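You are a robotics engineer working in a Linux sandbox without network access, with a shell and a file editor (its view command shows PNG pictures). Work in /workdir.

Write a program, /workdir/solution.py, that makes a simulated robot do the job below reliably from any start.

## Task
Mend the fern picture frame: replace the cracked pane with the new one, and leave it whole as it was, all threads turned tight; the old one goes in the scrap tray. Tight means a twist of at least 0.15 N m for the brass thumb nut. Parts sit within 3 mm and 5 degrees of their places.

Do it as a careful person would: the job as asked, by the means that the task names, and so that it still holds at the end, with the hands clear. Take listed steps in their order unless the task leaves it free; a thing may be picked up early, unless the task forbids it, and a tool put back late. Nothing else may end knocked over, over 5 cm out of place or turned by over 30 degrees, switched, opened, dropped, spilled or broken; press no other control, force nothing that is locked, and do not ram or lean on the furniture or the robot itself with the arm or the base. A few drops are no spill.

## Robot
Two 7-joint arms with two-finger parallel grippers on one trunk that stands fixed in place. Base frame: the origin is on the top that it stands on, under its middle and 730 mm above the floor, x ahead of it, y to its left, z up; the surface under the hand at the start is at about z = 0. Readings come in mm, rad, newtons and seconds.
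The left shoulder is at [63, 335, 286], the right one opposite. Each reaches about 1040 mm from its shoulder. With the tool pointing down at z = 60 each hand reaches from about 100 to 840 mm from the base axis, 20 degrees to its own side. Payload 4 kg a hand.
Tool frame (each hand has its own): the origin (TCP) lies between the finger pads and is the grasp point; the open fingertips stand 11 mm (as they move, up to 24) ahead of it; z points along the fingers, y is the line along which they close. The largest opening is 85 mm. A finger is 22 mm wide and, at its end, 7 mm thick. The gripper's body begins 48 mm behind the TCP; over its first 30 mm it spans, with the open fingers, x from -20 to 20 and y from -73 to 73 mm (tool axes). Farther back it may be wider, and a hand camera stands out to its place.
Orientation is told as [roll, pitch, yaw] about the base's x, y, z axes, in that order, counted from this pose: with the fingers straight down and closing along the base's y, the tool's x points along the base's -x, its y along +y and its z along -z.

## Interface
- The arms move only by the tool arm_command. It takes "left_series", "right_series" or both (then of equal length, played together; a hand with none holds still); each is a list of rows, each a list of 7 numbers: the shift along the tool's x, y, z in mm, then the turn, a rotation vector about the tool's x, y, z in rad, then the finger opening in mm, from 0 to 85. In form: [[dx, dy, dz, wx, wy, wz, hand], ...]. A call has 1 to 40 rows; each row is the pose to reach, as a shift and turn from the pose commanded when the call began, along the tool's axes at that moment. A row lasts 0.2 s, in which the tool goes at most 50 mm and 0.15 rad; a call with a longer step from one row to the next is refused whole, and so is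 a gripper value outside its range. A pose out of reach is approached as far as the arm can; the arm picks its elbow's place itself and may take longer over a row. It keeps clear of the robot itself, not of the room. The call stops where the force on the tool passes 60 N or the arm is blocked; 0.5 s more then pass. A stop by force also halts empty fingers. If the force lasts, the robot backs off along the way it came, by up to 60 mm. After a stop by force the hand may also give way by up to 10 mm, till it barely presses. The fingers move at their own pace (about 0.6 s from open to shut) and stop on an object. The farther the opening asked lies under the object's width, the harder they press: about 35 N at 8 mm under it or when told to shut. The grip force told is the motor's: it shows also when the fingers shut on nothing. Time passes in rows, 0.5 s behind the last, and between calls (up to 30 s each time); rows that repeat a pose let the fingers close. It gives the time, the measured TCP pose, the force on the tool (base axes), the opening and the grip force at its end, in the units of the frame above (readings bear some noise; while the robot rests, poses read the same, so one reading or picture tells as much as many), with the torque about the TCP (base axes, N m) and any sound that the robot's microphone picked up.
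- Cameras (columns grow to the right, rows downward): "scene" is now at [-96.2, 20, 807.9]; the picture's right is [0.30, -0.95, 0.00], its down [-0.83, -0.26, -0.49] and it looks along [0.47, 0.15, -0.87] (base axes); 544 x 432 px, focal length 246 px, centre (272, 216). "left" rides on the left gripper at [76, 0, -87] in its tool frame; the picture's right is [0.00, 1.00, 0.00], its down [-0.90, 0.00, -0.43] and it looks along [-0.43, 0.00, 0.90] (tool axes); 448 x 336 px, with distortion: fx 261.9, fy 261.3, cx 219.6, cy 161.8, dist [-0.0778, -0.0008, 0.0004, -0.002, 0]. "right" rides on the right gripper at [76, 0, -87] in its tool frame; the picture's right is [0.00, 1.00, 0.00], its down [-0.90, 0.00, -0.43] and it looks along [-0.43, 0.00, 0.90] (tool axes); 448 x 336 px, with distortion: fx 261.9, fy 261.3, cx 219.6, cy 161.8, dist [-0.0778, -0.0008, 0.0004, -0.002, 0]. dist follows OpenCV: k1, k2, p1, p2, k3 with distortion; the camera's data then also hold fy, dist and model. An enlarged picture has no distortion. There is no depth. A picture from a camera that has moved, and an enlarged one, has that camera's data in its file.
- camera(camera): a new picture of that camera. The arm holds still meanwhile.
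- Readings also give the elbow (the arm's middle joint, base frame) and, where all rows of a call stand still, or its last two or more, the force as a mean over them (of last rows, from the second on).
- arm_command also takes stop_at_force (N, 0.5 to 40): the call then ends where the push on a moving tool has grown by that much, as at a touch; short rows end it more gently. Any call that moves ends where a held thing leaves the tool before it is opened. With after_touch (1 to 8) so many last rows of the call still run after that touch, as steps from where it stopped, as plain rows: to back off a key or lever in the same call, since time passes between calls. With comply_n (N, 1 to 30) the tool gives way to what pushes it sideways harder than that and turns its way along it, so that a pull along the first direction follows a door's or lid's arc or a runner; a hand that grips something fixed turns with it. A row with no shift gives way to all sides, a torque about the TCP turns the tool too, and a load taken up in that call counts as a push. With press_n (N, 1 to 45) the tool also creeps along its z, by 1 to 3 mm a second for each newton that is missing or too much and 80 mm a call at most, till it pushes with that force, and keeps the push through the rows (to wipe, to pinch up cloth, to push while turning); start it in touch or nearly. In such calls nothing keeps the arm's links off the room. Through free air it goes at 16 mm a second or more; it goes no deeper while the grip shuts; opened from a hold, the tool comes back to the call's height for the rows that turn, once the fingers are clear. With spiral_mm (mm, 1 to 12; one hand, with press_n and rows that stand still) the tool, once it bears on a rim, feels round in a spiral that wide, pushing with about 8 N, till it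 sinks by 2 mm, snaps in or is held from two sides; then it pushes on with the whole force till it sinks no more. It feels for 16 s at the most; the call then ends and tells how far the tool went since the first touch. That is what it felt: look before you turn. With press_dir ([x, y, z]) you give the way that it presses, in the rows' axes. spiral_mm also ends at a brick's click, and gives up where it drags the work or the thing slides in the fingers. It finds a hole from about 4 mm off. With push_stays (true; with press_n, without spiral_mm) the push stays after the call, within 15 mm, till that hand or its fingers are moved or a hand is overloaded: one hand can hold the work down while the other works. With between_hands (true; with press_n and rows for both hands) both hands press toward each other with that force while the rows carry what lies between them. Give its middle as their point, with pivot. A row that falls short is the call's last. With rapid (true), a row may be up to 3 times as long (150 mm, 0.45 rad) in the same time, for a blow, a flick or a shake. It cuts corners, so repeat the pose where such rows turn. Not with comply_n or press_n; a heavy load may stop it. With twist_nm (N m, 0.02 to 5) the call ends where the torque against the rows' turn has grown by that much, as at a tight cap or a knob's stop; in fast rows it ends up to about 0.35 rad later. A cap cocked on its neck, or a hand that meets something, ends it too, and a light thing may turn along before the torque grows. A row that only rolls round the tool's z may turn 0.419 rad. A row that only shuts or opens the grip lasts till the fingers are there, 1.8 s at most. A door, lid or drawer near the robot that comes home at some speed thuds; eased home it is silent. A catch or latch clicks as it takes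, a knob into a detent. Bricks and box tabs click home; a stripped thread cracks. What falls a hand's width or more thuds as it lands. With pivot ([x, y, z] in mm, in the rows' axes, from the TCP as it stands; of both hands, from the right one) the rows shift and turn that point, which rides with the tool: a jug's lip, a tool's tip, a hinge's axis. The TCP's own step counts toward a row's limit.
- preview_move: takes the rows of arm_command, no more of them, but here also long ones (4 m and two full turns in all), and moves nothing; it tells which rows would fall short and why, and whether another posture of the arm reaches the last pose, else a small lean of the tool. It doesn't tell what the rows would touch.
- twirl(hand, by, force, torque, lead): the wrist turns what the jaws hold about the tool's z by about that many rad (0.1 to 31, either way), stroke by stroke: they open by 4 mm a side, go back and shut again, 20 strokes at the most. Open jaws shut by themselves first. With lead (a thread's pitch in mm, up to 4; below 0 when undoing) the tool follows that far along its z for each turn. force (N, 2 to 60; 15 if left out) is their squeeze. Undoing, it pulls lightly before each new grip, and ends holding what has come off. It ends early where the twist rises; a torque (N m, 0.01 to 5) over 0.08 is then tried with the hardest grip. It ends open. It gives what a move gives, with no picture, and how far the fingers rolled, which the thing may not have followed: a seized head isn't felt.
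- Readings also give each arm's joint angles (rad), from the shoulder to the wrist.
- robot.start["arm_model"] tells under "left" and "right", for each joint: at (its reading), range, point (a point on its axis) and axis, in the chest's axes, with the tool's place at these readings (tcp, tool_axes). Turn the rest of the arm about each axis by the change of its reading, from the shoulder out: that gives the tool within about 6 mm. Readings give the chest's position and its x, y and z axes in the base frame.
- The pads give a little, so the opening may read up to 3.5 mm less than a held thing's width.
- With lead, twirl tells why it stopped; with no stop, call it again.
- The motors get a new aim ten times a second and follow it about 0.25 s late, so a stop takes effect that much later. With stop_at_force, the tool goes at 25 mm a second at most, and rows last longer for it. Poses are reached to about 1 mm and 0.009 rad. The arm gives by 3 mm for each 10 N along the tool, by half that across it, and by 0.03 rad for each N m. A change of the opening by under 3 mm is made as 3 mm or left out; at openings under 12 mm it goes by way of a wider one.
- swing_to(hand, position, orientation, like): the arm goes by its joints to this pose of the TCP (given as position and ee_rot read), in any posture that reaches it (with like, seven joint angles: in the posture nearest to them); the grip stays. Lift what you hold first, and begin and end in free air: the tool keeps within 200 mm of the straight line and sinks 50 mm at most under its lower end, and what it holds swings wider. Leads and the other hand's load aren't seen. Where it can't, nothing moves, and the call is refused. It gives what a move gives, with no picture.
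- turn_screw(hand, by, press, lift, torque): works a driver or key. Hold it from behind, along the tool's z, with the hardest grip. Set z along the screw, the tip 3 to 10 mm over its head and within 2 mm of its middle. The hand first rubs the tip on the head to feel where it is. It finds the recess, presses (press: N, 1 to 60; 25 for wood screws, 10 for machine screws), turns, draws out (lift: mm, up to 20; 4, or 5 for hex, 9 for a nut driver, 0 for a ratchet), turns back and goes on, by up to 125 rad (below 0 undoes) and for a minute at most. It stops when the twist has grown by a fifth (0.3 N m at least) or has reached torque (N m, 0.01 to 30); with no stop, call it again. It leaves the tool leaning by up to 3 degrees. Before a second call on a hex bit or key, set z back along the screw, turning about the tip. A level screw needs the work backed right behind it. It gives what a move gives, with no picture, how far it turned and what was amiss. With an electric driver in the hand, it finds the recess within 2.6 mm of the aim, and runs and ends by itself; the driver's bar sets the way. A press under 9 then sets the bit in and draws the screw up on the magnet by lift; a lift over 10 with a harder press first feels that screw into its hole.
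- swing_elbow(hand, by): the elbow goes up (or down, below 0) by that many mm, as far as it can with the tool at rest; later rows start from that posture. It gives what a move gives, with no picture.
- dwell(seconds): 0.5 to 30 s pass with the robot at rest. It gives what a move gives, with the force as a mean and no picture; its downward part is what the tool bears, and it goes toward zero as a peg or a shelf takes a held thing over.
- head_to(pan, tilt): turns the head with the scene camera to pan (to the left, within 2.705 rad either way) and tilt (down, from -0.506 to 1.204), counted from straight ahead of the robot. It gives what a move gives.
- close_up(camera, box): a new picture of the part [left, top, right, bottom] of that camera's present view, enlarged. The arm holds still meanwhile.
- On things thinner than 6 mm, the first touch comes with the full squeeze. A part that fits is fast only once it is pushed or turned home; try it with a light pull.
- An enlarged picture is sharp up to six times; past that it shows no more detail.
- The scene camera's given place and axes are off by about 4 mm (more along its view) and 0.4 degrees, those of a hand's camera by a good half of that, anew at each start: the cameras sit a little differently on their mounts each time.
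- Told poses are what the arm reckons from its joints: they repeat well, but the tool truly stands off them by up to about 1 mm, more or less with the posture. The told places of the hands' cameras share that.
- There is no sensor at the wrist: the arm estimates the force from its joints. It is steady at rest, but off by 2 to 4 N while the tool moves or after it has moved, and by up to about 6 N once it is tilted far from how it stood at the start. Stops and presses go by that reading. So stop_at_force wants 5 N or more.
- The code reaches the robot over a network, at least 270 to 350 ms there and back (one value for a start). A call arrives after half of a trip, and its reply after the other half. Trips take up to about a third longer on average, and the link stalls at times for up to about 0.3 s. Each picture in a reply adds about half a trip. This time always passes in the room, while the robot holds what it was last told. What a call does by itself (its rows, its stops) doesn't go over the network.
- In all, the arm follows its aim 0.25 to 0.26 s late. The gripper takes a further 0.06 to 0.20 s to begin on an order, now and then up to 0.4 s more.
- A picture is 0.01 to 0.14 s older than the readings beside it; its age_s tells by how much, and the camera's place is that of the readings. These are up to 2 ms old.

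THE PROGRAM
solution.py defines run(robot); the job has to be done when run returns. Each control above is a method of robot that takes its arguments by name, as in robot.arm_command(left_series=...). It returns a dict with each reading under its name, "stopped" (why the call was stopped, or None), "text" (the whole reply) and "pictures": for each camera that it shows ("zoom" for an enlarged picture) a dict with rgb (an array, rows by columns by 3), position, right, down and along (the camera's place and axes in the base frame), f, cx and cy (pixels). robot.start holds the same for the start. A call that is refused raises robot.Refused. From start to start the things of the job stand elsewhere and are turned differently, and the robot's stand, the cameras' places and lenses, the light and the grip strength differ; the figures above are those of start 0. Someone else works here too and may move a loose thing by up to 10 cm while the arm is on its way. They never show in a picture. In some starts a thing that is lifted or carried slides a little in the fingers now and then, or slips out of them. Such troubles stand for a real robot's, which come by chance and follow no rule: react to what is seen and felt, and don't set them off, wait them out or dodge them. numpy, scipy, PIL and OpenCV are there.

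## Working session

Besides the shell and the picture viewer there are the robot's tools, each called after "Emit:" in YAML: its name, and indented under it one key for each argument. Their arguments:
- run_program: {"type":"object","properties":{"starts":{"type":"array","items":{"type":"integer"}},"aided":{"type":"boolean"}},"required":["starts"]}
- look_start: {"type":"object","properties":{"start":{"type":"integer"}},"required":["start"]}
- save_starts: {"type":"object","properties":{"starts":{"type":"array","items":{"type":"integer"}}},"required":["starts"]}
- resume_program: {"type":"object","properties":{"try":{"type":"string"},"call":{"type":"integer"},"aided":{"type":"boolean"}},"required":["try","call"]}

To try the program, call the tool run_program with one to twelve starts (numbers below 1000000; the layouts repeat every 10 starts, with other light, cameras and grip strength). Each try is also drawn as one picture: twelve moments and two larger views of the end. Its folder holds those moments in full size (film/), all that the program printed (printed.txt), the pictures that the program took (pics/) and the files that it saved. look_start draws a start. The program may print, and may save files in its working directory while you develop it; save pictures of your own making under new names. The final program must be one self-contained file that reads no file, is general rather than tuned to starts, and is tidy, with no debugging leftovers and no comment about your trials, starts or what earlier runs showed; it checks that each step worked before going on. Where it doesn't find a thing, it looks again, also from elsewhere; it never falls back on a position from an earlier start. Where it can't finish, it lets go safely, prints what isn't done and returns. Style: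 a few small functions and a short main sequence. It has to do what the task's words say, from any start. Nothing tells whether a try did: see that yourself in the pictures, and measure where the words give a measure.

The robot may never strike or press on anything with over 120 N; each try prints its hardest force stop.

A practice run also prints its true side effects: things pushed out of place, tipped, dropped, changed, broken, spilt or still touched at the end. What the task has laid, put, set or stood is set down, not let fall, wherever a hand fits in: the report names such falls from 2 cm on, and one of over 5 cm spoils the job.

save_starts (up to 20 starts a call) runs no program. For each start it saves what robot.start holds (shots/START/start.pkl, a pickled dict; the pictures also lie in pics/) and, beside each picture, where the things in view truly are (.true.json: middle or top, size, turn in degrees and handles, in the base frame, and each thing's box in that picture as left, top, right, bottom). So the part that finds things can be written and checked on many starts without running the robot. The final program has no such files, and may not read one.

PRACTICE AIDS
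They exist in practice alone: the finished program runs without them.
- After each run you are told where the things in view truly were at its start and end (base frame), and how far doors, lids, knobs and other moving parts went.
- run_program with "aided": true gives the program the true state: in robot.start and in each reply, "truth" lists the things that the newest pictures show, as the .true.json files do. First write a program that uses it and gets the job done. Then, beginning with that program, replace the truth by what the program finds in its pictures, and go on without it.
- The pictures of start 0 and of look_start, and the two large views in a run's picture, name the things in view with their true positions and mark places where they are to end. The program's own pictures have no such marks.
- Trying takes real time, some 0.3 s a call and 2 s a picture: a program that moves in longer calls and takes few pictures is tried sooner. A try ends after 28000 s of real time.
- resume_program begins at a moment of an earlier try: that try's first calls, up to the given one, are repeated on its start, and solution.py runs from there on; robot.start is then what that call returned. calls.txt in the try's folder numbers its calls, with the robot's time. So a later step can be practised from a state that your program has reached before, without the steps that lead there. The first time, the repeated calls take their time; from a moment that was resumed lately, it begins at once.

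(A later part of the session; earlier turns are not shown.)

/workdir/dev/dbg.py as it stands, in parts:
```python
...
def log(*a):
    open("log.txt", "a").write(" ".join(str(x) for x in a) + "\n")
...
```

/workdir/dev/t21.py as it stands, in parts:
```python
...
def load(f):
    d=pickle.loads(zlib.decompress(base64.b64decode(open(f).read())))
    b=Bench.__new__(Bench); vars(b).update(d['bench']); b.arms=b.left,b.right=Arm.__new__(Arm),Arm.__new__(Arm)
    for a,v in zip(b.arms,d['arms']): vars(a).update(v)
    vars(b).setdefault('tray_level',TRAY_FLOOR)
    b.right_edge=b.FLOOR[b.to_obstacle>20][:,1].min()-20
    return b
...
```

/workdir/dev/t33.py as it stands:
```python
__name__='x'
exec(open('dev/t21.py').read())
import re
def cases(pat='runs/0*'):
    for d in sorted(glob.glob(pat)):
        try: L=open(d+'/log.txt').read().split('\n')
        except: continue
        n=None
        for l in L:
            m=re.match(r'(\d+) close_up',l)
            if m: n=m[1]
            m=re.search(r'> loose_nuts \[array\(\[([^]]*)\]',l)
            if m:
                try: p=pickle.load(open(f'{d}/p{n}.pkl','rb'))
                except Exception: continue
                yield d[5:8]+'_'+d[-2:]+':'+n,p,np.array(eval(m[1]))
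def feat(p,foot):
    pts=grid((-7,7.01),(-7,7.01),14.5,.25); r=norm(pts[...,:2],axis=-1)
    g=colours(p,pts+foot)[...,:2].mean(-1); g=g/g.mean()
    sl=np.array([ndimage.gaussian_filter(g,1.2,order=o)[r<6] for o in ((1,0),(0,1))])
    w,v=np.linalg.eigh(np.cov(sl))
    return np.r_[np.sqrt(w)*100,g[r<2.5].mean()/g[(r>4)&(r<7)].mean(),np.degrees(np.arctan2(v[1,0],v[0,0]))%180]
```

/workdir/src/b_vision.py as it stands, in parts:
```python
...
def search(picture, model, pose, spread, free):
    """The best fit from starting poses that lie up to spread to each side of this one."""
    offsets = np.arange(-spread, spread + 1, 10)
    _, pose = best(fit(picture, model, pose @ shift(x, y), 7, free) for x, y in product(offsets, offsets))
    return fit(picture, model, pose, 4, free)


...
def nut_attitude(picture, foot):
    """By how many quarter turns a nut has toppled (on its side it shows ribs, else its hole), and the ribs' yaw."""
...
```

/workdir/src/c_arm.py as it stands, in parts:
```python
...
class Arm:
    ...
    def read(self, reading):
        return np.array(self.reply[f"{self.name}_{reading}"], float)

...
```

```bash
cd /workdir && ./lq 019_69 143 207 150 | grep -v "swing"
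```

```text
143 l 4 t 348.7 [283.8,18.7,160.0] [1.8,2.5,-2.1] [-0.23,0.37,-0.13] 22.1 33.7 
 T nut [284. 19. 140.] 177.0 1
144 l 1 t 350.0 [284.2,19.0,160.2] [1.9,2.4,-1.7] [-0.23,0.38,-0.13] 40.5 0.1 
 T nut [285. 19. 90.] 178.0 0
=== DROP [284.54 19. 160. 180. -0. -77.22]
 > nut_approach nut 3 [ 284.2 19. 83. 0. 0. -100.05] 0.5
145 l 5 t 351.8 [273.4,-40.4,206.0] [-0.9,1.3,-1.2] [0.18,-0.01,-0.22] 85.1 0.0 
 > loose_nuts [array([284.31, 18.12, 83. ])]
 > nut_attitude 0 None
 > find_nut 0 None
 > nut_approach nut 3 [ 284.31 18.12 83. 0. 0. -100.11] 0.5
148 l 1 t 354.8 [273.4,-41.4,205.2] [-0.5,1.8,-1.7] [0.07,-0.06,-0.21] 85.1 0.1 
 > loose_nuts [array([284.17, 17.9 , 83. ])]
 > nut_attitude 0 None
 > find_nut 0 None
 > nut_approach nut 3 [ 284.17 17.9 83. 0. 0. -100.15] 0.5
150 l 1 t 356.5 [273.5,-41.3,205.2] [-0.5,1.7,-1.7] [0.06,-0.06,-0.2] 85.1 0.0 
151 l 1 t 357.9 [273.6,-41.3,205.2] [-0.4,1.7,-1.7] [0.05,-0.06,-0.2] 35.6 0.1 
152 l 2 t 359.1 [280.2,-5.0,138.6] [-1.0,1.6,-1.4] [0.08,-0.17,-0.03] 35.6 0.1 
153 l 6 sf=12 t 361.2 [282.5,8.6,112.1] [-0.9,1.9,-1.9] [-0.11,-0.1,0.1] 35.6 0.0 
154 l 1 t 362.6 [282.4,8.3,112.5] [-1.5,1.8,-1.4] [-0.14,-0.12,0.05] 22.8 34.8 
155 l 6 t 364.1 [276.9,-20.8,167.0] [-0.2,1.0,-1.7] [0.14,0.02,-0.12] 11.5 0.1 stopped in row 4 (left hand): the held thing left the tool
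 T nut [280. 7. 91.] -180.0 0
 > nut_approach nut 3 [276.9 -20.8 83. 0. 0. -81.19] 0.5
156 l 3 t 365.6 [286.0,-79.8,205.2] [-1.0,0.6,-2.1] [0.11,-0.14,-0.24] 85.1 0.0 
 > loose_nuts []
158 l 5 t 367.9 [322.1,-118.2,280.6] [0.2,-1.3,-2.2] [0.23,0.12,-0.05] 85.1 0.0 
 > loose_nuts [array([281.78, 6.08, 83. ]), array([260.86, 126.09, 0. ]), array([ 75.81, -102.44, 0. ]), array([ 98.47, 141.95, 0. ])]
 > nut_approach nut 3 [281.78 6.08 83. 0. 0. 81.91] -0.5
160 l 4 t 370.5 [319.4,1.0,242.6] [0.7,1.9,-1.3] [-0.04,0.02,0.07] 85.1 0.1 
161 l 23 t 375.9 [273.2,-53.9,205.3] [0.2,1.2,0.6] [0.01,0.22,0.0] 85.1 0.1 
 > loose_nuts []
163 l 23 t 381.8 [320.0,-0.1,242.2] [-1.4,1.3,-1.2] [0.02,-0.14,-0.07] 85.1 0.0 
164 l 1 t 382.9 [327.7,6.6,280.0] [0.1,2.4,-0.1] [-0.2,0.17,-0.23] 85.1 0.0 
 > loose_nuts [array([258.23, 86.37, 0. ]), array([253.7, 89.8, 0. ])]
 > nut_approach nut 3 [258.23 86.37 0. 0. 0. 63.73] 0.5
166 l 3 t 385.3 [319.8,73.9,201.1] [1.0,0.4,-1.6] [0.12,0.16,-0.13] 85.1 0.1 
167 l 19 t 390.1 [285.3,140.5,122.0] [3.0,3.2,-0.7] [-0.48,0.46,0.04] 85.1 0.0 
 > loose_nuts []
169 l 2 t 391.9 [285.0,140.7,160.1] [0.0,3.7,-0.4] [-0.48,0.12,0.04] 85.1 0.1 
170 l 19 t 396.6 [319.9,9.1,201.3] [1.0,1.5,-1.7] [-0.04,0.16,0.04] 85.1 0.0 
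171 l 5 t 399.1 [192.6,-121.7,280.2] [-0.5,1.3,-1.2] [-0.06,0.03,-0.06] 85.1 0.1 
 > loose_nuts [array([142.09, 144.12, 0. ])]
 > nut_approach nut 3 [142.09 144.12 0. 0. 0. 2.58] 0.5
173 l 6 t 402.1 [321.1,13.3,201.3] [0.3,2.4,-2.4] [-0.24,-0.02,0.0] 85.1 0.1 
174 l 14 t 406.4 [202.0,147.3,121.6] [1.0,1.9,-0.6] [-0.11,0.34,0.22] 85.1 0.0 
 > loose_nuts []
176 l 2 t 408.1 [202.7,147.4,159.8] [-0.4,2.7,-0.6] [-0.21,0.1,0.27] 85.1 0.0 
177 l 12 t 411.4 [319.5,73.3,201.2] [-0.4,1.4,-1.9] [-0.01,0.01,-0.11] 85.1 0.1 
178 l 5 t 413.9 [197.4,-0.3,279.5] [1.4,2.2,-1.1] [-0.22,0.36,-0.2] 85.1 0.1 
 > loose_nuts [array([303.65, 91.95, 0. ]), array([298.4, 94.2, 0. ]), array([140.9, 108.2, 0. ]), array([135.9, 106.2, 0. ]), array([134.9, 108.2, 0.
 > nut_approach nut 3 [303.65 91.95 0. 0. 0. 47.34] 0.5
180 l 5 t 416.8 [321.0,69.0,200.7] [0.1,0.5,-0.7] [-0.08,-0.03,-0.23] 85.1 0.0 
181 l 17 t 421.8 [344.4,135.9,122.7] [1.4,2.3,0.3] [-0.3,0.27,0.15] 85.1 0.1 
 > loose_nuts []
183 l 2 t 423.6 [344.7,136.3,160.3] [0.1,2.1,0.1] [-0.15,0.01,0.03] 85.1 0.1 
184 l 16 t 427.6 [319.9,-0.0,200.9] [-0.1,0.5,-1.8] [0.1,0.23,0.06] 85.1 0.0 
185 l 7 t 430.2 [317.5,-240.2,280.3] [-0.8,2.2,-1.2] [-0.26,0.0,0.14] 85.1 0.1 
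 > loose_nuts [array([104.82, 176.22, 0. ]), array([100.4, 187.7, 0. ])]
 > nut_approach nut 3 [104.82 176.22 0. 0. 0. -27.91] 0.5
187 l 7 t 433.5 [319.4,0.6,200.9] [1.8,0.4,0.0] [-0.05,0.27,0.03] 85.1 0.1 
188 l 12 t 436.8 [158.2,147.9,121.9] [-1.2,1.8,-0.2] [-0.14,-0.06,0.23] 85.1 0.1 
 > loose_nuts []
190 l 2 t 438.5 [158.7,148.0,160.2] [-0.7,0.3,-0.3] [0.05,-0.01,0.08] 85.1 0.0 
191 l 11 t 441.6 [320.1,141.1,201.1] [0.4,1.9,-1.1] [-0.26,0.15,0.04] 85.1 0.1 
192 l 3 t 443.2 [336.1,134.1,280.6] [0.2,1.1,0.1] [0.04,0.23,-0.1] 85.1 0.1 
 > loose_nuts [array([ 228.12, -176.58, 0. ])]
 > nut_approach nut 3 [ 228.12 -176.58 0. 0. 0. -71.64] 0
194 l 4 t 445.8 [319.9,-0.7,200.0] [-0.3,1.5,-1.3] [-0.07,0.29,-0.06] 85.1 0.0 
195 l 7 t 448.1 [227.6,-177.4,120.6] [1.3,1.2,-2.8] [-0.05,0.33,0.0] 85.1 0.1 
 > loose_nuts []
197 l 2 t 449.9 [228.0,-176.4,160.0] [1.6,1.7,-0.9] [-0.1,0.28,-0.03] 85.1 0.0 
198 l 4 t 451.5 [189.5,-242.8,279.4] [1.4,1.4,-0.6] [-0.11,0.14,0.03] 85.1 0.1 
 > loose_nuts [array([146.47, 176.49, 0. ]), array([538.77, 18. , 0. ])]
 > nut_approach nut 3 [146.47 176.49 0. 0. 0. -60.61] 0.25
200 l 8 t 455.0 [320.0,0.4,201.0] [-0.4,1.7,0.7] [-0.17,-0.02,-0.03] 85.1 0.2 
201 l 7 t 457.2 [160.4,151.7,122.0] [1.6,2.3,0.3] [-0.3,0.23,0.14] 85.1 0.1 
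 > loose_nuts []
203 l 2 t 458.9 [160.6,152.0,160.4] [-2.2,3.7,-0.9] [-0.39,-0.21,-0.17] 85.1 0.0 
204 l 4 t 460.6 [205.3,123.8,281.0] [0.7,-0.7,-0.4] [0.02,0.12,-0.1] 85.1 0.1 
 > loose_nuts []
206 l 5 t 463.4 [319.9,-0.6,281.4] [0.4,1.4,-1.2] [-0.11,0.26,0.0] 85.1 0.1 
207 l 6 t 465.4 [425.0,-211.5,297.7] [-3.2,6.8,14.3] [-2.18,0.02,0.18] 85.1 0.0 ['left hand out of reach, approached as far as the arm can: row 6 (row
<run_path>.Unfinished: the left arm did not get through
```

```bash
cd /workdir && ./lq 019_67 96 118 150 | grep -v "swing"; echo; ./lq 019_68 110 124 150 | grep -v swing; echo;  ./lq 019_64 84 146 130 | grep  "DROP\|loose_nuts \[a"
```

```text
96 l 11 t 242.2 [449.4,347.8,122.1] [1.1,-1.5,2.6] [0.28,0.4,0.28] 85.1 0.0 
 > loose_nuts [array([488.28, 301.33, 0. ])]
 > nut_attitude 1 -2.23
 > find_nut 1 -2.23
 > nut_approach nut 1 [488.28 301.33 0. 0. 0. -49.67] -0.5
98 l 2 t 244.3 [449.4,347.8,160.5] [0.7,-0.2,1.3] [0.15,0.28,0.05] 85.1 0.0 
99 l 2 t 245.7 [448.9,346.6,121.9] [0.2,-1.0,3.1] [0.18,0.27,0.27] 85.1 0.2 
 > loose_nuts [array([488.32, 301.57, 0. ])]
 > nut_attitude 1 -2.23
 > find_nut 1 -2.23
 > nut_approach nut 1 [488.32 301.57 0. 0. 0. 142.05] 0.8
101 l 2 t 247.6 [449.9,346.8,160.6] [0.1,-0.4,1.7] [-0.05,0.16,0.0] 85.1 0.1 
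102 l 11 t 250.8 [320.8,357.9,160.5] [0.8,1.3,-0.3] [-0.09,0.28,0.24] 85.1 0.1 
103 l 26 t 257.7 [401.5,369.0,120.3] [1.8,-2.4,3.4] [0.5,0.63,0.24] 85.1 0.1 
104 l 1 t 259.2 [401.6,368.9,120.4] [1.8,-2.3,3.4] [0.5,0.63,0.24] 35.5 0.1 
105 l 3 t 260.7 [461.8,325.5,52.0] [3.8,1.8,14.6] [-0.14,1.32,0.16] 35.8 1.4 
106 l 6 sf=12 t 262.2 [466.4,322.4,47.3] [0.9,-1.3,2.2] [0.36,0.23,0.19] 35.5 0.1 stopped in row 3 (left hand): the force on the tool changed by as mu
107 l 1 t 263.4 [466.8,322.6,47.4] [3.2,-0.2,2.5] [0.16,0.45,0.09] 49.6 0.1 
108 l 9 sf=15 t 266.1 [440.9,342.5,79.4] [1.6,-0.2,1.2] [0.18,0.31,0.14] 49.6 0.0 
 > pick_up_nut False
 > nut_approach nut 1 [488.32 301.57 0. 0. 0. -49.63] -0.5
109 l 5 t 268.2 [441.5,343.0,160.6] [1.7,-1.5,0.9] [0.2,0.15,0.06] 49.6 0.0 
110 l 25 t 274.9 [319.2,345.1,159.4] [-0.9,0.6,0.8] [-0.1,0.01,0.13] 85.1 0.1 
111 l 12 t 278.5 [447.9,347.4,121.6] [0.1,-1.7,0.9] [0.35,0.14,0.33] 85.1 0.1 
 > loose_nuts [array([488. , 301.31, 0. ])]
 > nut_attitude 1 -2.23
 > find_nut 1 -2.23
 > nut_approach nut 1 [488. 301.31 0. 0. 0. 142.49] 0.8
113 l 2 t 280.4 [448.0,347.8,160.5] [0.5,-2.0,0.6] [0.21,0.07,0.06] 85.1 0.0 
114 l 11 t 283.7 [319.2,358.2,159.4] [0.1,0.3,0.1] [-0.08,0.06,0.07] 85.1 0.0 
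115 l 26 t 290.8 [400.5,368.4,119.8] [0.8,-1.1,3.1] [0.37,0.43,0.23] 85.1 0.2 
116 l 1 t 292.5 [400.5,368.2,120.0] [0.9,-1.2,3.0] [0.37,0.43,0.23] 36.5 0.0 
117 l 3 t 294.1 [461.9,325.2,51.4] [5.2,3.0,17.9] [-0.03,1.75,0.13] 36.8 1.6 
118 l 6 sf=12 t 295.6 [466.1,322.4,46.1] [1.5,-1.2,1.9] [0.29,0.45,0.18] 36.5 0.1 stopped in row 3 (left hand): the force on the tool changed by as mu

110 l 3 t 261.8 [319.5,380.7,159.8] [2.9,-1.0,0.2] [0.03,0.3,0.06] 85.1 0.2 
111 l 19 t 266.6 [405.5,387.8,120.4] [0.8,0.0,-0.4] [-0.09,0.23,0.03] 85.1 0.1 
 > loose_nuts [array([403.78, 387.43, 0. ])]
 > nut_attitude 1 -0.95
 > find_nut 1 -0.95
 > nut_approach nut 1 [403.78 387.43 0. 0. 0. 9.48] 0
113 l 2 t 268.6 [405.1,388.0,161.0] [0.0,-1.1,-1.6] [-0.01,0.03,0.06] 85.1 0.0 
114 l 18 t 273.0 [319.8,387.4,160.2] [0.4,-0.1,-0.8] [0.04,0.12,0.02] 85.1 0.0 
115 l 4 t 274.6 [404.2,387.7,119.8] [0.1,-1.6,0.2] [0.1,0.03,0.14] 85.1 0.0 
 > loose_nuts [array([404.9 , 388.12, 0. ])]
 > nut_attitude 1 -0.98
 > find_nut 1 -0.98
 > nut_approach nut 1 [404.9 388.12 0. 0. 0. 124.07] 0.5
117 l 2 t 276.6 [403.8,386.7,160.5] [0.9,0.5,-0.3] [-0.01,0.0,0.0] 85.1 0.0 
118 l 3 t 278.0 [320.1,413.3,160.8] [0.0,0.0,0.0] [0.04,-0.09,0.03] 85.1 0.0 
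119 l 19 t 282.8 [371.3,438.4,122.2] [-0.2,-0.2,0.8] [0.08,0.05,0.31] 85.1 0.0 
120 l 1 t 284.3 [371.1,438.3,122.3] [-0.2,-0.1,1.1] [0.08,0.06,0.31] 35.6 0.0 
121 l 2 t 285.7 [390.8,407.9,55.0] [0.0,0.4,0.3] [-0.06,-0.05,0.15] 36.1 0.1 
122 l 6 sf=12 t 287.8 [399.2,396.5,28.7] [0.1,1.1,1.9] [-0.2,0.11,0.15] 35.6 0.1 
123 l 1 t 289.1 [399.5,395.7,29.0] [0.2,1.2,1.8] [-0.27,0.17,0.12] 22.3 35.1 
124 l 6 t 291.2 [370.3,438.1,122.6] [-0.5,-0.7,-1.4] [0.0,-0.07,0.04] 22.3 35.1 
 T nut [376. 429. 105.] -151.0 89
<run_path>.Unfinished: there is no room to set a nut down

=== DROP [ 204.44 128.3 160. -180. 0. -171.78]
 > loose_nuts [array([390.17, 79.58, 0. ])]
 > loose_nuts [array([384.97, 118.63, 0. ]), array([391.63, 115.63, 0. ])]
 > loose_nuts [array([346.8, 78.3, 0. ]), array([197.54, 320.62, 0. ])]
 > loose_nuts [array([205.38, 294.38, 0. ]), array([327.75, 454.94, 0. ])]
 > loose_nuts [array([309.5 , 89.93, 0. ]), array([160.85, 327.48, 0. ])]
 > loose_nuts [array([321.64, 69.45, 0. ]), array([174.65, 306.36, 0. ]), array([377.4 , 512.49, 0. ])]
 > loose_nuts [array([213.68, 279.07, 0. ]), array([308.92, 444.22, 0. ])]
```

```bash
cd /workdir && ls runs/019_start64/p*.pkl | sed 's/.*\/p//; s/.pkl//' | sort -n | tr '\n' ' '; grep -E "^1[0-3][0-9] close" runs/019_start67/log.txt | head -3; cat mp.py
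```

```text
7 8 13 16 19 23 27 33 35 37 41 46 49 52 59 89 92 95 99 102 106 108 111 113 116 121 124 126 129 131 134 138 141 146 100 close_up left
112 close_up left
124 close_up left
# mp.py cols scale run:call,call ...   (from the pickled pictures)
import sys,glob,pickle,cv2,numpy as np
ims=[]
for a in sys.argv[3:]:
    r,c=a.split(':'); d=glob.glob('runs/'+r.replace('_','_*'))[0]
    for k in c.split(','):
        im=cv2.resize(pickle.load(open(f'{d}/p{k}.pkl','rb'))['rgb'],(int(448*float(sys.argv[2])),int(336*float(sys.argv[2]))))
        cv2.putText(im,f'{r}:{k}',(5,18),0,.55,(255,255,0),2); ims.append(im)
n=int(sys.argv[1]); ims+=[ims[0]*0]*(-len(ims)%n)
cv2.imwrite('m.png',np.vstack([np.hstack(ims[k:k+n]) for k in range(0,len(ims),n)])[...,::-1])
```

```bash
cd /workdir && python mp.py 4 0.8 019_64:89,92,95,99,106,113 019_69:157,159,162 019_60:171 019_67:100 019_68:116
```

```text
(no output)
```

View /workdir/m.png

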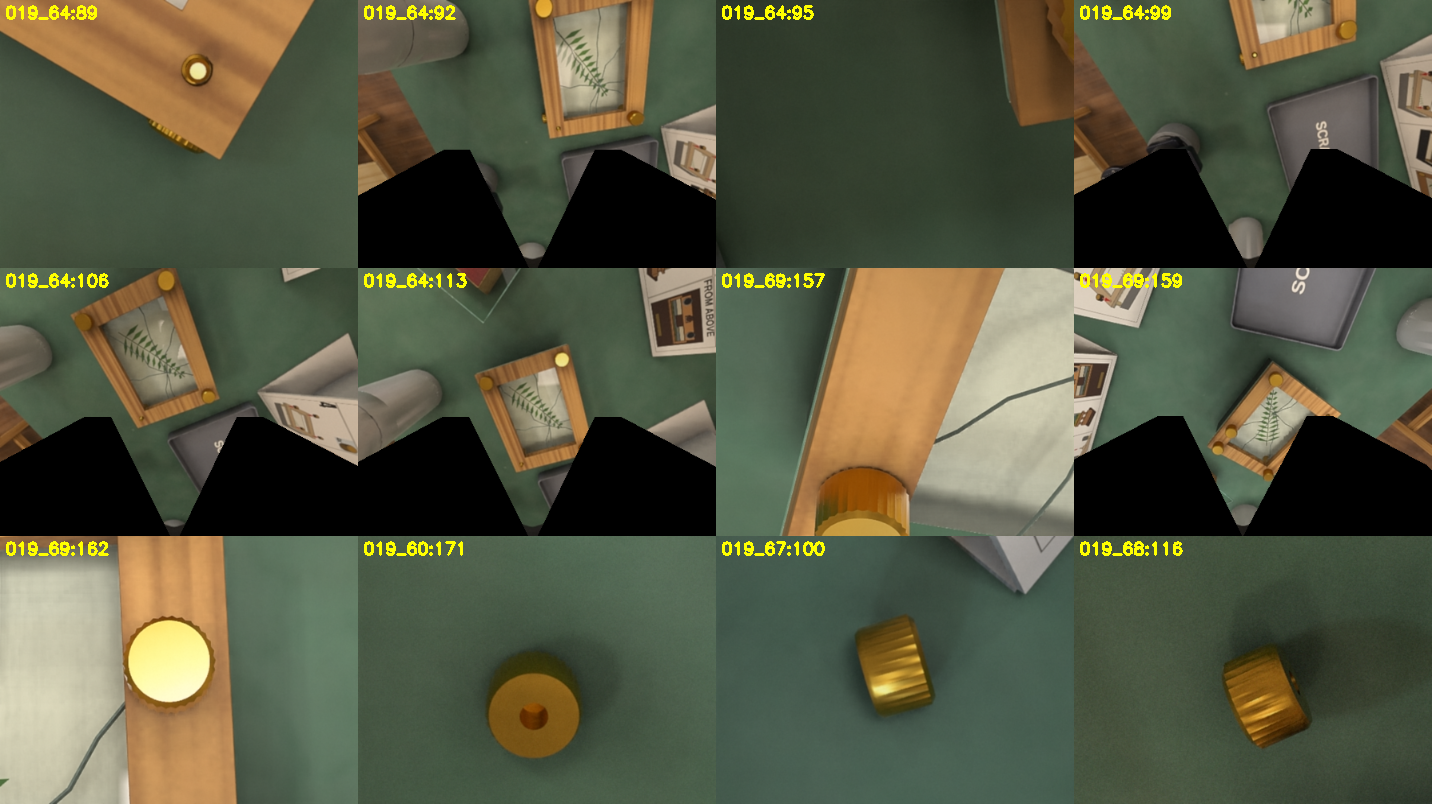

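```bash
cd /workdir && J=1 ./lq 019_60 144 160 170 | grep -v "^ T" | cut -c1-150; cat > dev/t35.py <<'E'
exec(open('dev/t33.py').read())
def labelled(pat):
    for d in sorted(glob.glob(pat)):
        try: L=open(d+'/log.txt').read().split('\n')
        except: continue
        n=None; T=[]
        for l in L:
            m=re.match(r'(\d+) close_up',l)
            if m: n=m[1]
            m=re.search(r'T brass thumb nut \[([^]]*)\] (\S+) (\S+)',l)
            if m: T.append((np.array(m[1].split(),float),float(m[2]),float(m[3])))
            m=re.search(r'> loose_nuts \[array\(\[([^]]*)\]',l)
            if m:
                try: p=pickle.load(open(f'{d}/p{n}.pkl','rb'))
                except Exception: continue
                foot=np.array(eval(m[1])); t=[t for t in T if norm(t[0]-foot-(0,0,9))<9]
                if t and p['f']>600: yield d[5:8]+'_'+d[-2:]+':'+n,p,foot,t[-1]
if sys.argv[0].endswith('t35.py'):
    U=[]
    for tag,p,foot,t in labelled('runs/01[789]*'):
        q,ax=nut_attitude(p,foot); tq=round(t[2]/90)
        if q or tq: print(tag,q,tq,None if ax is None else round(np.degrees(ax)%180),feat(p,foot),(foot-t[0])[:2])
        else: U.append(feat(p,foot))
    U=np.array(U); print(len(U),np.percentile(U,[0,50,90,97,100],axis=0))
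E
python dev/t35.py
```

```text
144 r 3 t 358.4 [340.0,-79.9,31.4] [0.7,-0.3,1.8] [0.01,0.11,-0.1] 22.0 38.9 [ 1.3 0.7 0.8 2.1 -0.9 0.6 -1.1] 
145 r 1 t 359.8 [340.0,-79.9,31.4] [0.7,-0.3,2.2] [0.02,0.11,-0.1] 33.9 0.1 [ 1.3 0.7 0.8 2.1 -0.9 0.6 -1.1] 
146 r 18 t 364.3 [335.4,-66.3,31.7] [0.3,0.2,1.1] [0.05,-0.01,-0.07] 33.9 0.1 [ 1.7 1.3 1.1 1.6 -0.4 1.2 -1.9] 
147 r 1 t 365.6 [335.3,-66.4,31.7] [-0.1,0.4,1.4] [0.06,-0.03,-0.05] 22.0 37.8 [ 1.7 1.3 1.1 1.6 -0.4 1.2 -1.9] 
148 r 7 t 367.8 [308.7,21.8,125.2] [0.3,-2.4,-0.9] [0.21,-0.02,-0.04] 22.0 38.1 [ 1.8 1.2 1.1 1.3 -0.3 1.6 -2. ] 
 > change_grip None
 > nut_place [120. 160. 0. 0. 0. -54.49]
149 r 2 t 378.5 [308.1,22.5,161.1] [0.8,-0.4,-0.8] [-0.04,0.11,-0.26] 21.5 35.6 [ 1.8 1.1 1.2 1.3 -0.3 1.6 -2. ] 
150 swing r 0 by=400 t 381.6 [308.3,22.5,161.0] [1.7,-1.4,0.7] [0.14,0.27,-0.18] 21.2 36.2 [ 1.3 0.9 0.1 1.3 0.4 1.6 -2.6] ['right hand out of reach, 
151 r 31 t 388.6 [320.3,47.5,160.3] [2.5,0.2,2.4] [0.1,0.35,-0.2] 21.2 35.9 [ 0.5 0.6 -0.7 1.7 0.4 1. -0.4] 
152 swing r 0 by=400 t 390.4 [319.9,47.2,160.3] [1.3,-0.1,0.3] [-0.02,0.17,-0.13] 21.2 35.7 [ 0.8 0.5 -0.3 1.7 0.2 1. -0.2] ['right hand out of reach,
153 r 34 t 398.1 [181.6,73.0,120.1] [1.5,0.7,2.3] [-0.4,-0.24,0.02] 21.2 36.1 [ 0.4 0.6 -0.4 2.2 -1.2 0.6 -0.6] 
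154 r 4 t 399.7 [133.0,141.6,35.5] [0.3,-0.9,1.0] [-0.02,-0.39,-0.18] 21.2 35.0 [ 0.6 0.9 -0.5 2.2 -1.8 0.4 -0. ] 
155 r 3 t 401.2 [128.5,148.5,27.5] [1.6,-0.2,2.7] [-0.24,-0.27,0.04] 21.2 35.5 [ 0.7 0.9 -0.4 2.1 -1.9 0.4 0. ] 
156 r 1 t 402.5 [128.5,148.3,27.6] [1.6,-0.2,3.2] [-0.23,-0.26,0.04] 34.5 0.1 [ 0.7 0.9 -0.4 2.1 -1.9 0.4 0. ] 
157 r 18 t 407.0 [120.0,160.0,28.1] [0.3,0.4,0.4] [-0.12,0.07,-0.03] 34.5 0.2 [ 0.9 1. -0.9 1.7 -2.2 -1. -0. ] 
158 r 1 t 408.5 [120.0,159.7,27.8] [1.2,0.6,2.2] [-0.16,0.2,-0.03] 21.2 36.8 [ 0.9 1. -0.9 1.7 -2.2 -1. -0. ] 
159 r 5 t 410.3 [120.2,159.9,120.6] [0.9,0.7,-0.3] [-0.12,-0.01,-0.15] 21.2 36.9 [ 0.9 0.9 -1. 1.6 -2.3 -1.2 0.1] 
 > change_grip None
 > nut_place [120. 160. 0. 0. 0. 60.1]
160 r 2 t 411.6 [120.1,159.8,161.0] [2.0,0.9,0.1] [-0.18,0.26,-0.27] 21.2 36.5 [ 0.9 0.8 -1.1 1.5 -2.4 -1.2 0.1] 
018_50:353 1 1 173 [  2.1   3.6   1.1 173.7] [ 0.6 -1.7]
018_59:121 2 2 None [ 3.5  3.9  0.7 54.5] [0.3 0.8]
018_59:129 2 2 None [ 2.2  2.5  0.7 99.5] [0.1 0.9]
018_59:134 2 2 None [  2.7   2.9   0.7 157.3] [-0.2  0.7]
018_59:145 2 2 None [  4.6   4.9   0.4 125.6] [ 0.3 -0.1]
018_59:348 2 2 None [  4.6   5.    0.4 131.2] [0.4 0.2]
019_60:110 1 1 73 [ 1.4  5.7  1.2 71.2] [0.4 0.2]
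019_60:113 1 1 72 [ 1.4  5.7  1.2 71.1] [0.4 0.2]
019_60:130 1 1 35 [ 2.8  6.9  1.2 39.5] [-1.2  0.6]
019_60:171 0 2 None [ 2.6  3.   0.8 38.6] [0.  1.2]
019_62:144 1 1 131 [  0.7   2.8   1.  131.4] [1. 1.]
019_62:147 1 1 130 [  0.8   3.    1.  131.2] [0.9 1.2]
019_63:152 1 1 147 [  1.9   9.3   1.1 146.2] [ 0.8 -0.8]
019_63:158 1 1 150 [  3.2   7.4   1.2 151. ] [0.3 0.9]
019_65:129 1 1 129 [  2.7   8.9   1.3 131.5] [-0.3  0.2]
019_65:133 1 1 130 [  2.6   9.4   1.3 131.6] [-0.9  0.3]
019_65:146 1 1 130 [  2.6   8.5   1.3 131.6] [-0.6 -0. ]
019_66:93 2 2 None [ 4.7  5.1  0.5 94.8] [ 0.7 -1. ]
019_66:96 2 2 None [ 4.7  5.1  0.5 88.2] [ 0.3 -1.1]
019_66:187 1 1 40 [ 1.4  6.   0.9 40.2] [0.7 0.2]
019_66:241 1 1 101 [ 2.1  7.5  1.3 99.3] [1.1 0.9]
019_66:244 1 1 101 [ 2.   8.1  1.2 99.4] [1. 1.]
019_66:247 1 1 101 [ 2.   8.5  1.2 99.5] [1.1 1. ]
019_66:282 2 2 None [ 3.9  4.5  0.6 66.7] [ 0.4 -1. ]
019_67:97 1 1 52 [ 1.7  6.   1.  52.4] [-0.7  2.3]
019_67:100 1 1 52 [ 1.7  6.   1.  52.4] [-0.7  2.6]
019_67:112 1 1 52 [ 1.6  5.9  1.  52.5] [-1.   2.3]
019_67:124 1 1 52 [ 1.7  6.   1.  52.7] [-1.   2.3]
019_67:136 1 1 52 [ 1.7  6.   1.  52.5] [-0.9  2.4]
019_67:148 1 1 52 [ 1.7  5.9  1.  52.4] [-0.7  2.1]
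019_67:160 1 1 52 [ 1.7  6.   1.  52.5] [-0.7  2.3]
019_67:172 1 1 52 [ 1.7  5.9  1.  52.5] [-1.1  2.4]
019_67:184 1 1 53 [ 1.7  5.9  1.  52.8] [-1.   2.4]
019_67:196 1 1 52 [ 1.7  6.   1.  52.6] [-0.8  2.5]
019_67:208 1 1 52 [ 1.7  5.9  1.  52.7] [-1.   2.2]
019_67:220 1 1 52 [ 1.7  6.   1.  52.7] [-0.9  2.5]
019_67:232 1 1 52 [ 1.7  5.9  1.  52.7] [-0.6  2.4]
019_68:108 1 1 124 [  1.5   6.1   1.  125.3] [0.4 2.2]
019_68:112 1 1 126 [  1.3   5.7   1.  122.1] [-1.2  1.4]
019_68:116 1 1 124 [  1.4   8.    1.  125. ] [-0.1  2.1]
019_69:94 1 1 75 [ 4.6  8.7  1.1 73.2] [-1.8 -1.9]
019_69:97 1 1 76 [ 5.1  8.9  1.2 77. ] [-1.8 -1.7]
150 [[  0.    0.    0.9   0.1]
 [  0.2   0.3   1.   86.6]
 [  0.4   0.6   1.  170.2]
 [  0.7   0.9   1.  176.5]
 [  0.9   1.3   1.  179.9]]
```

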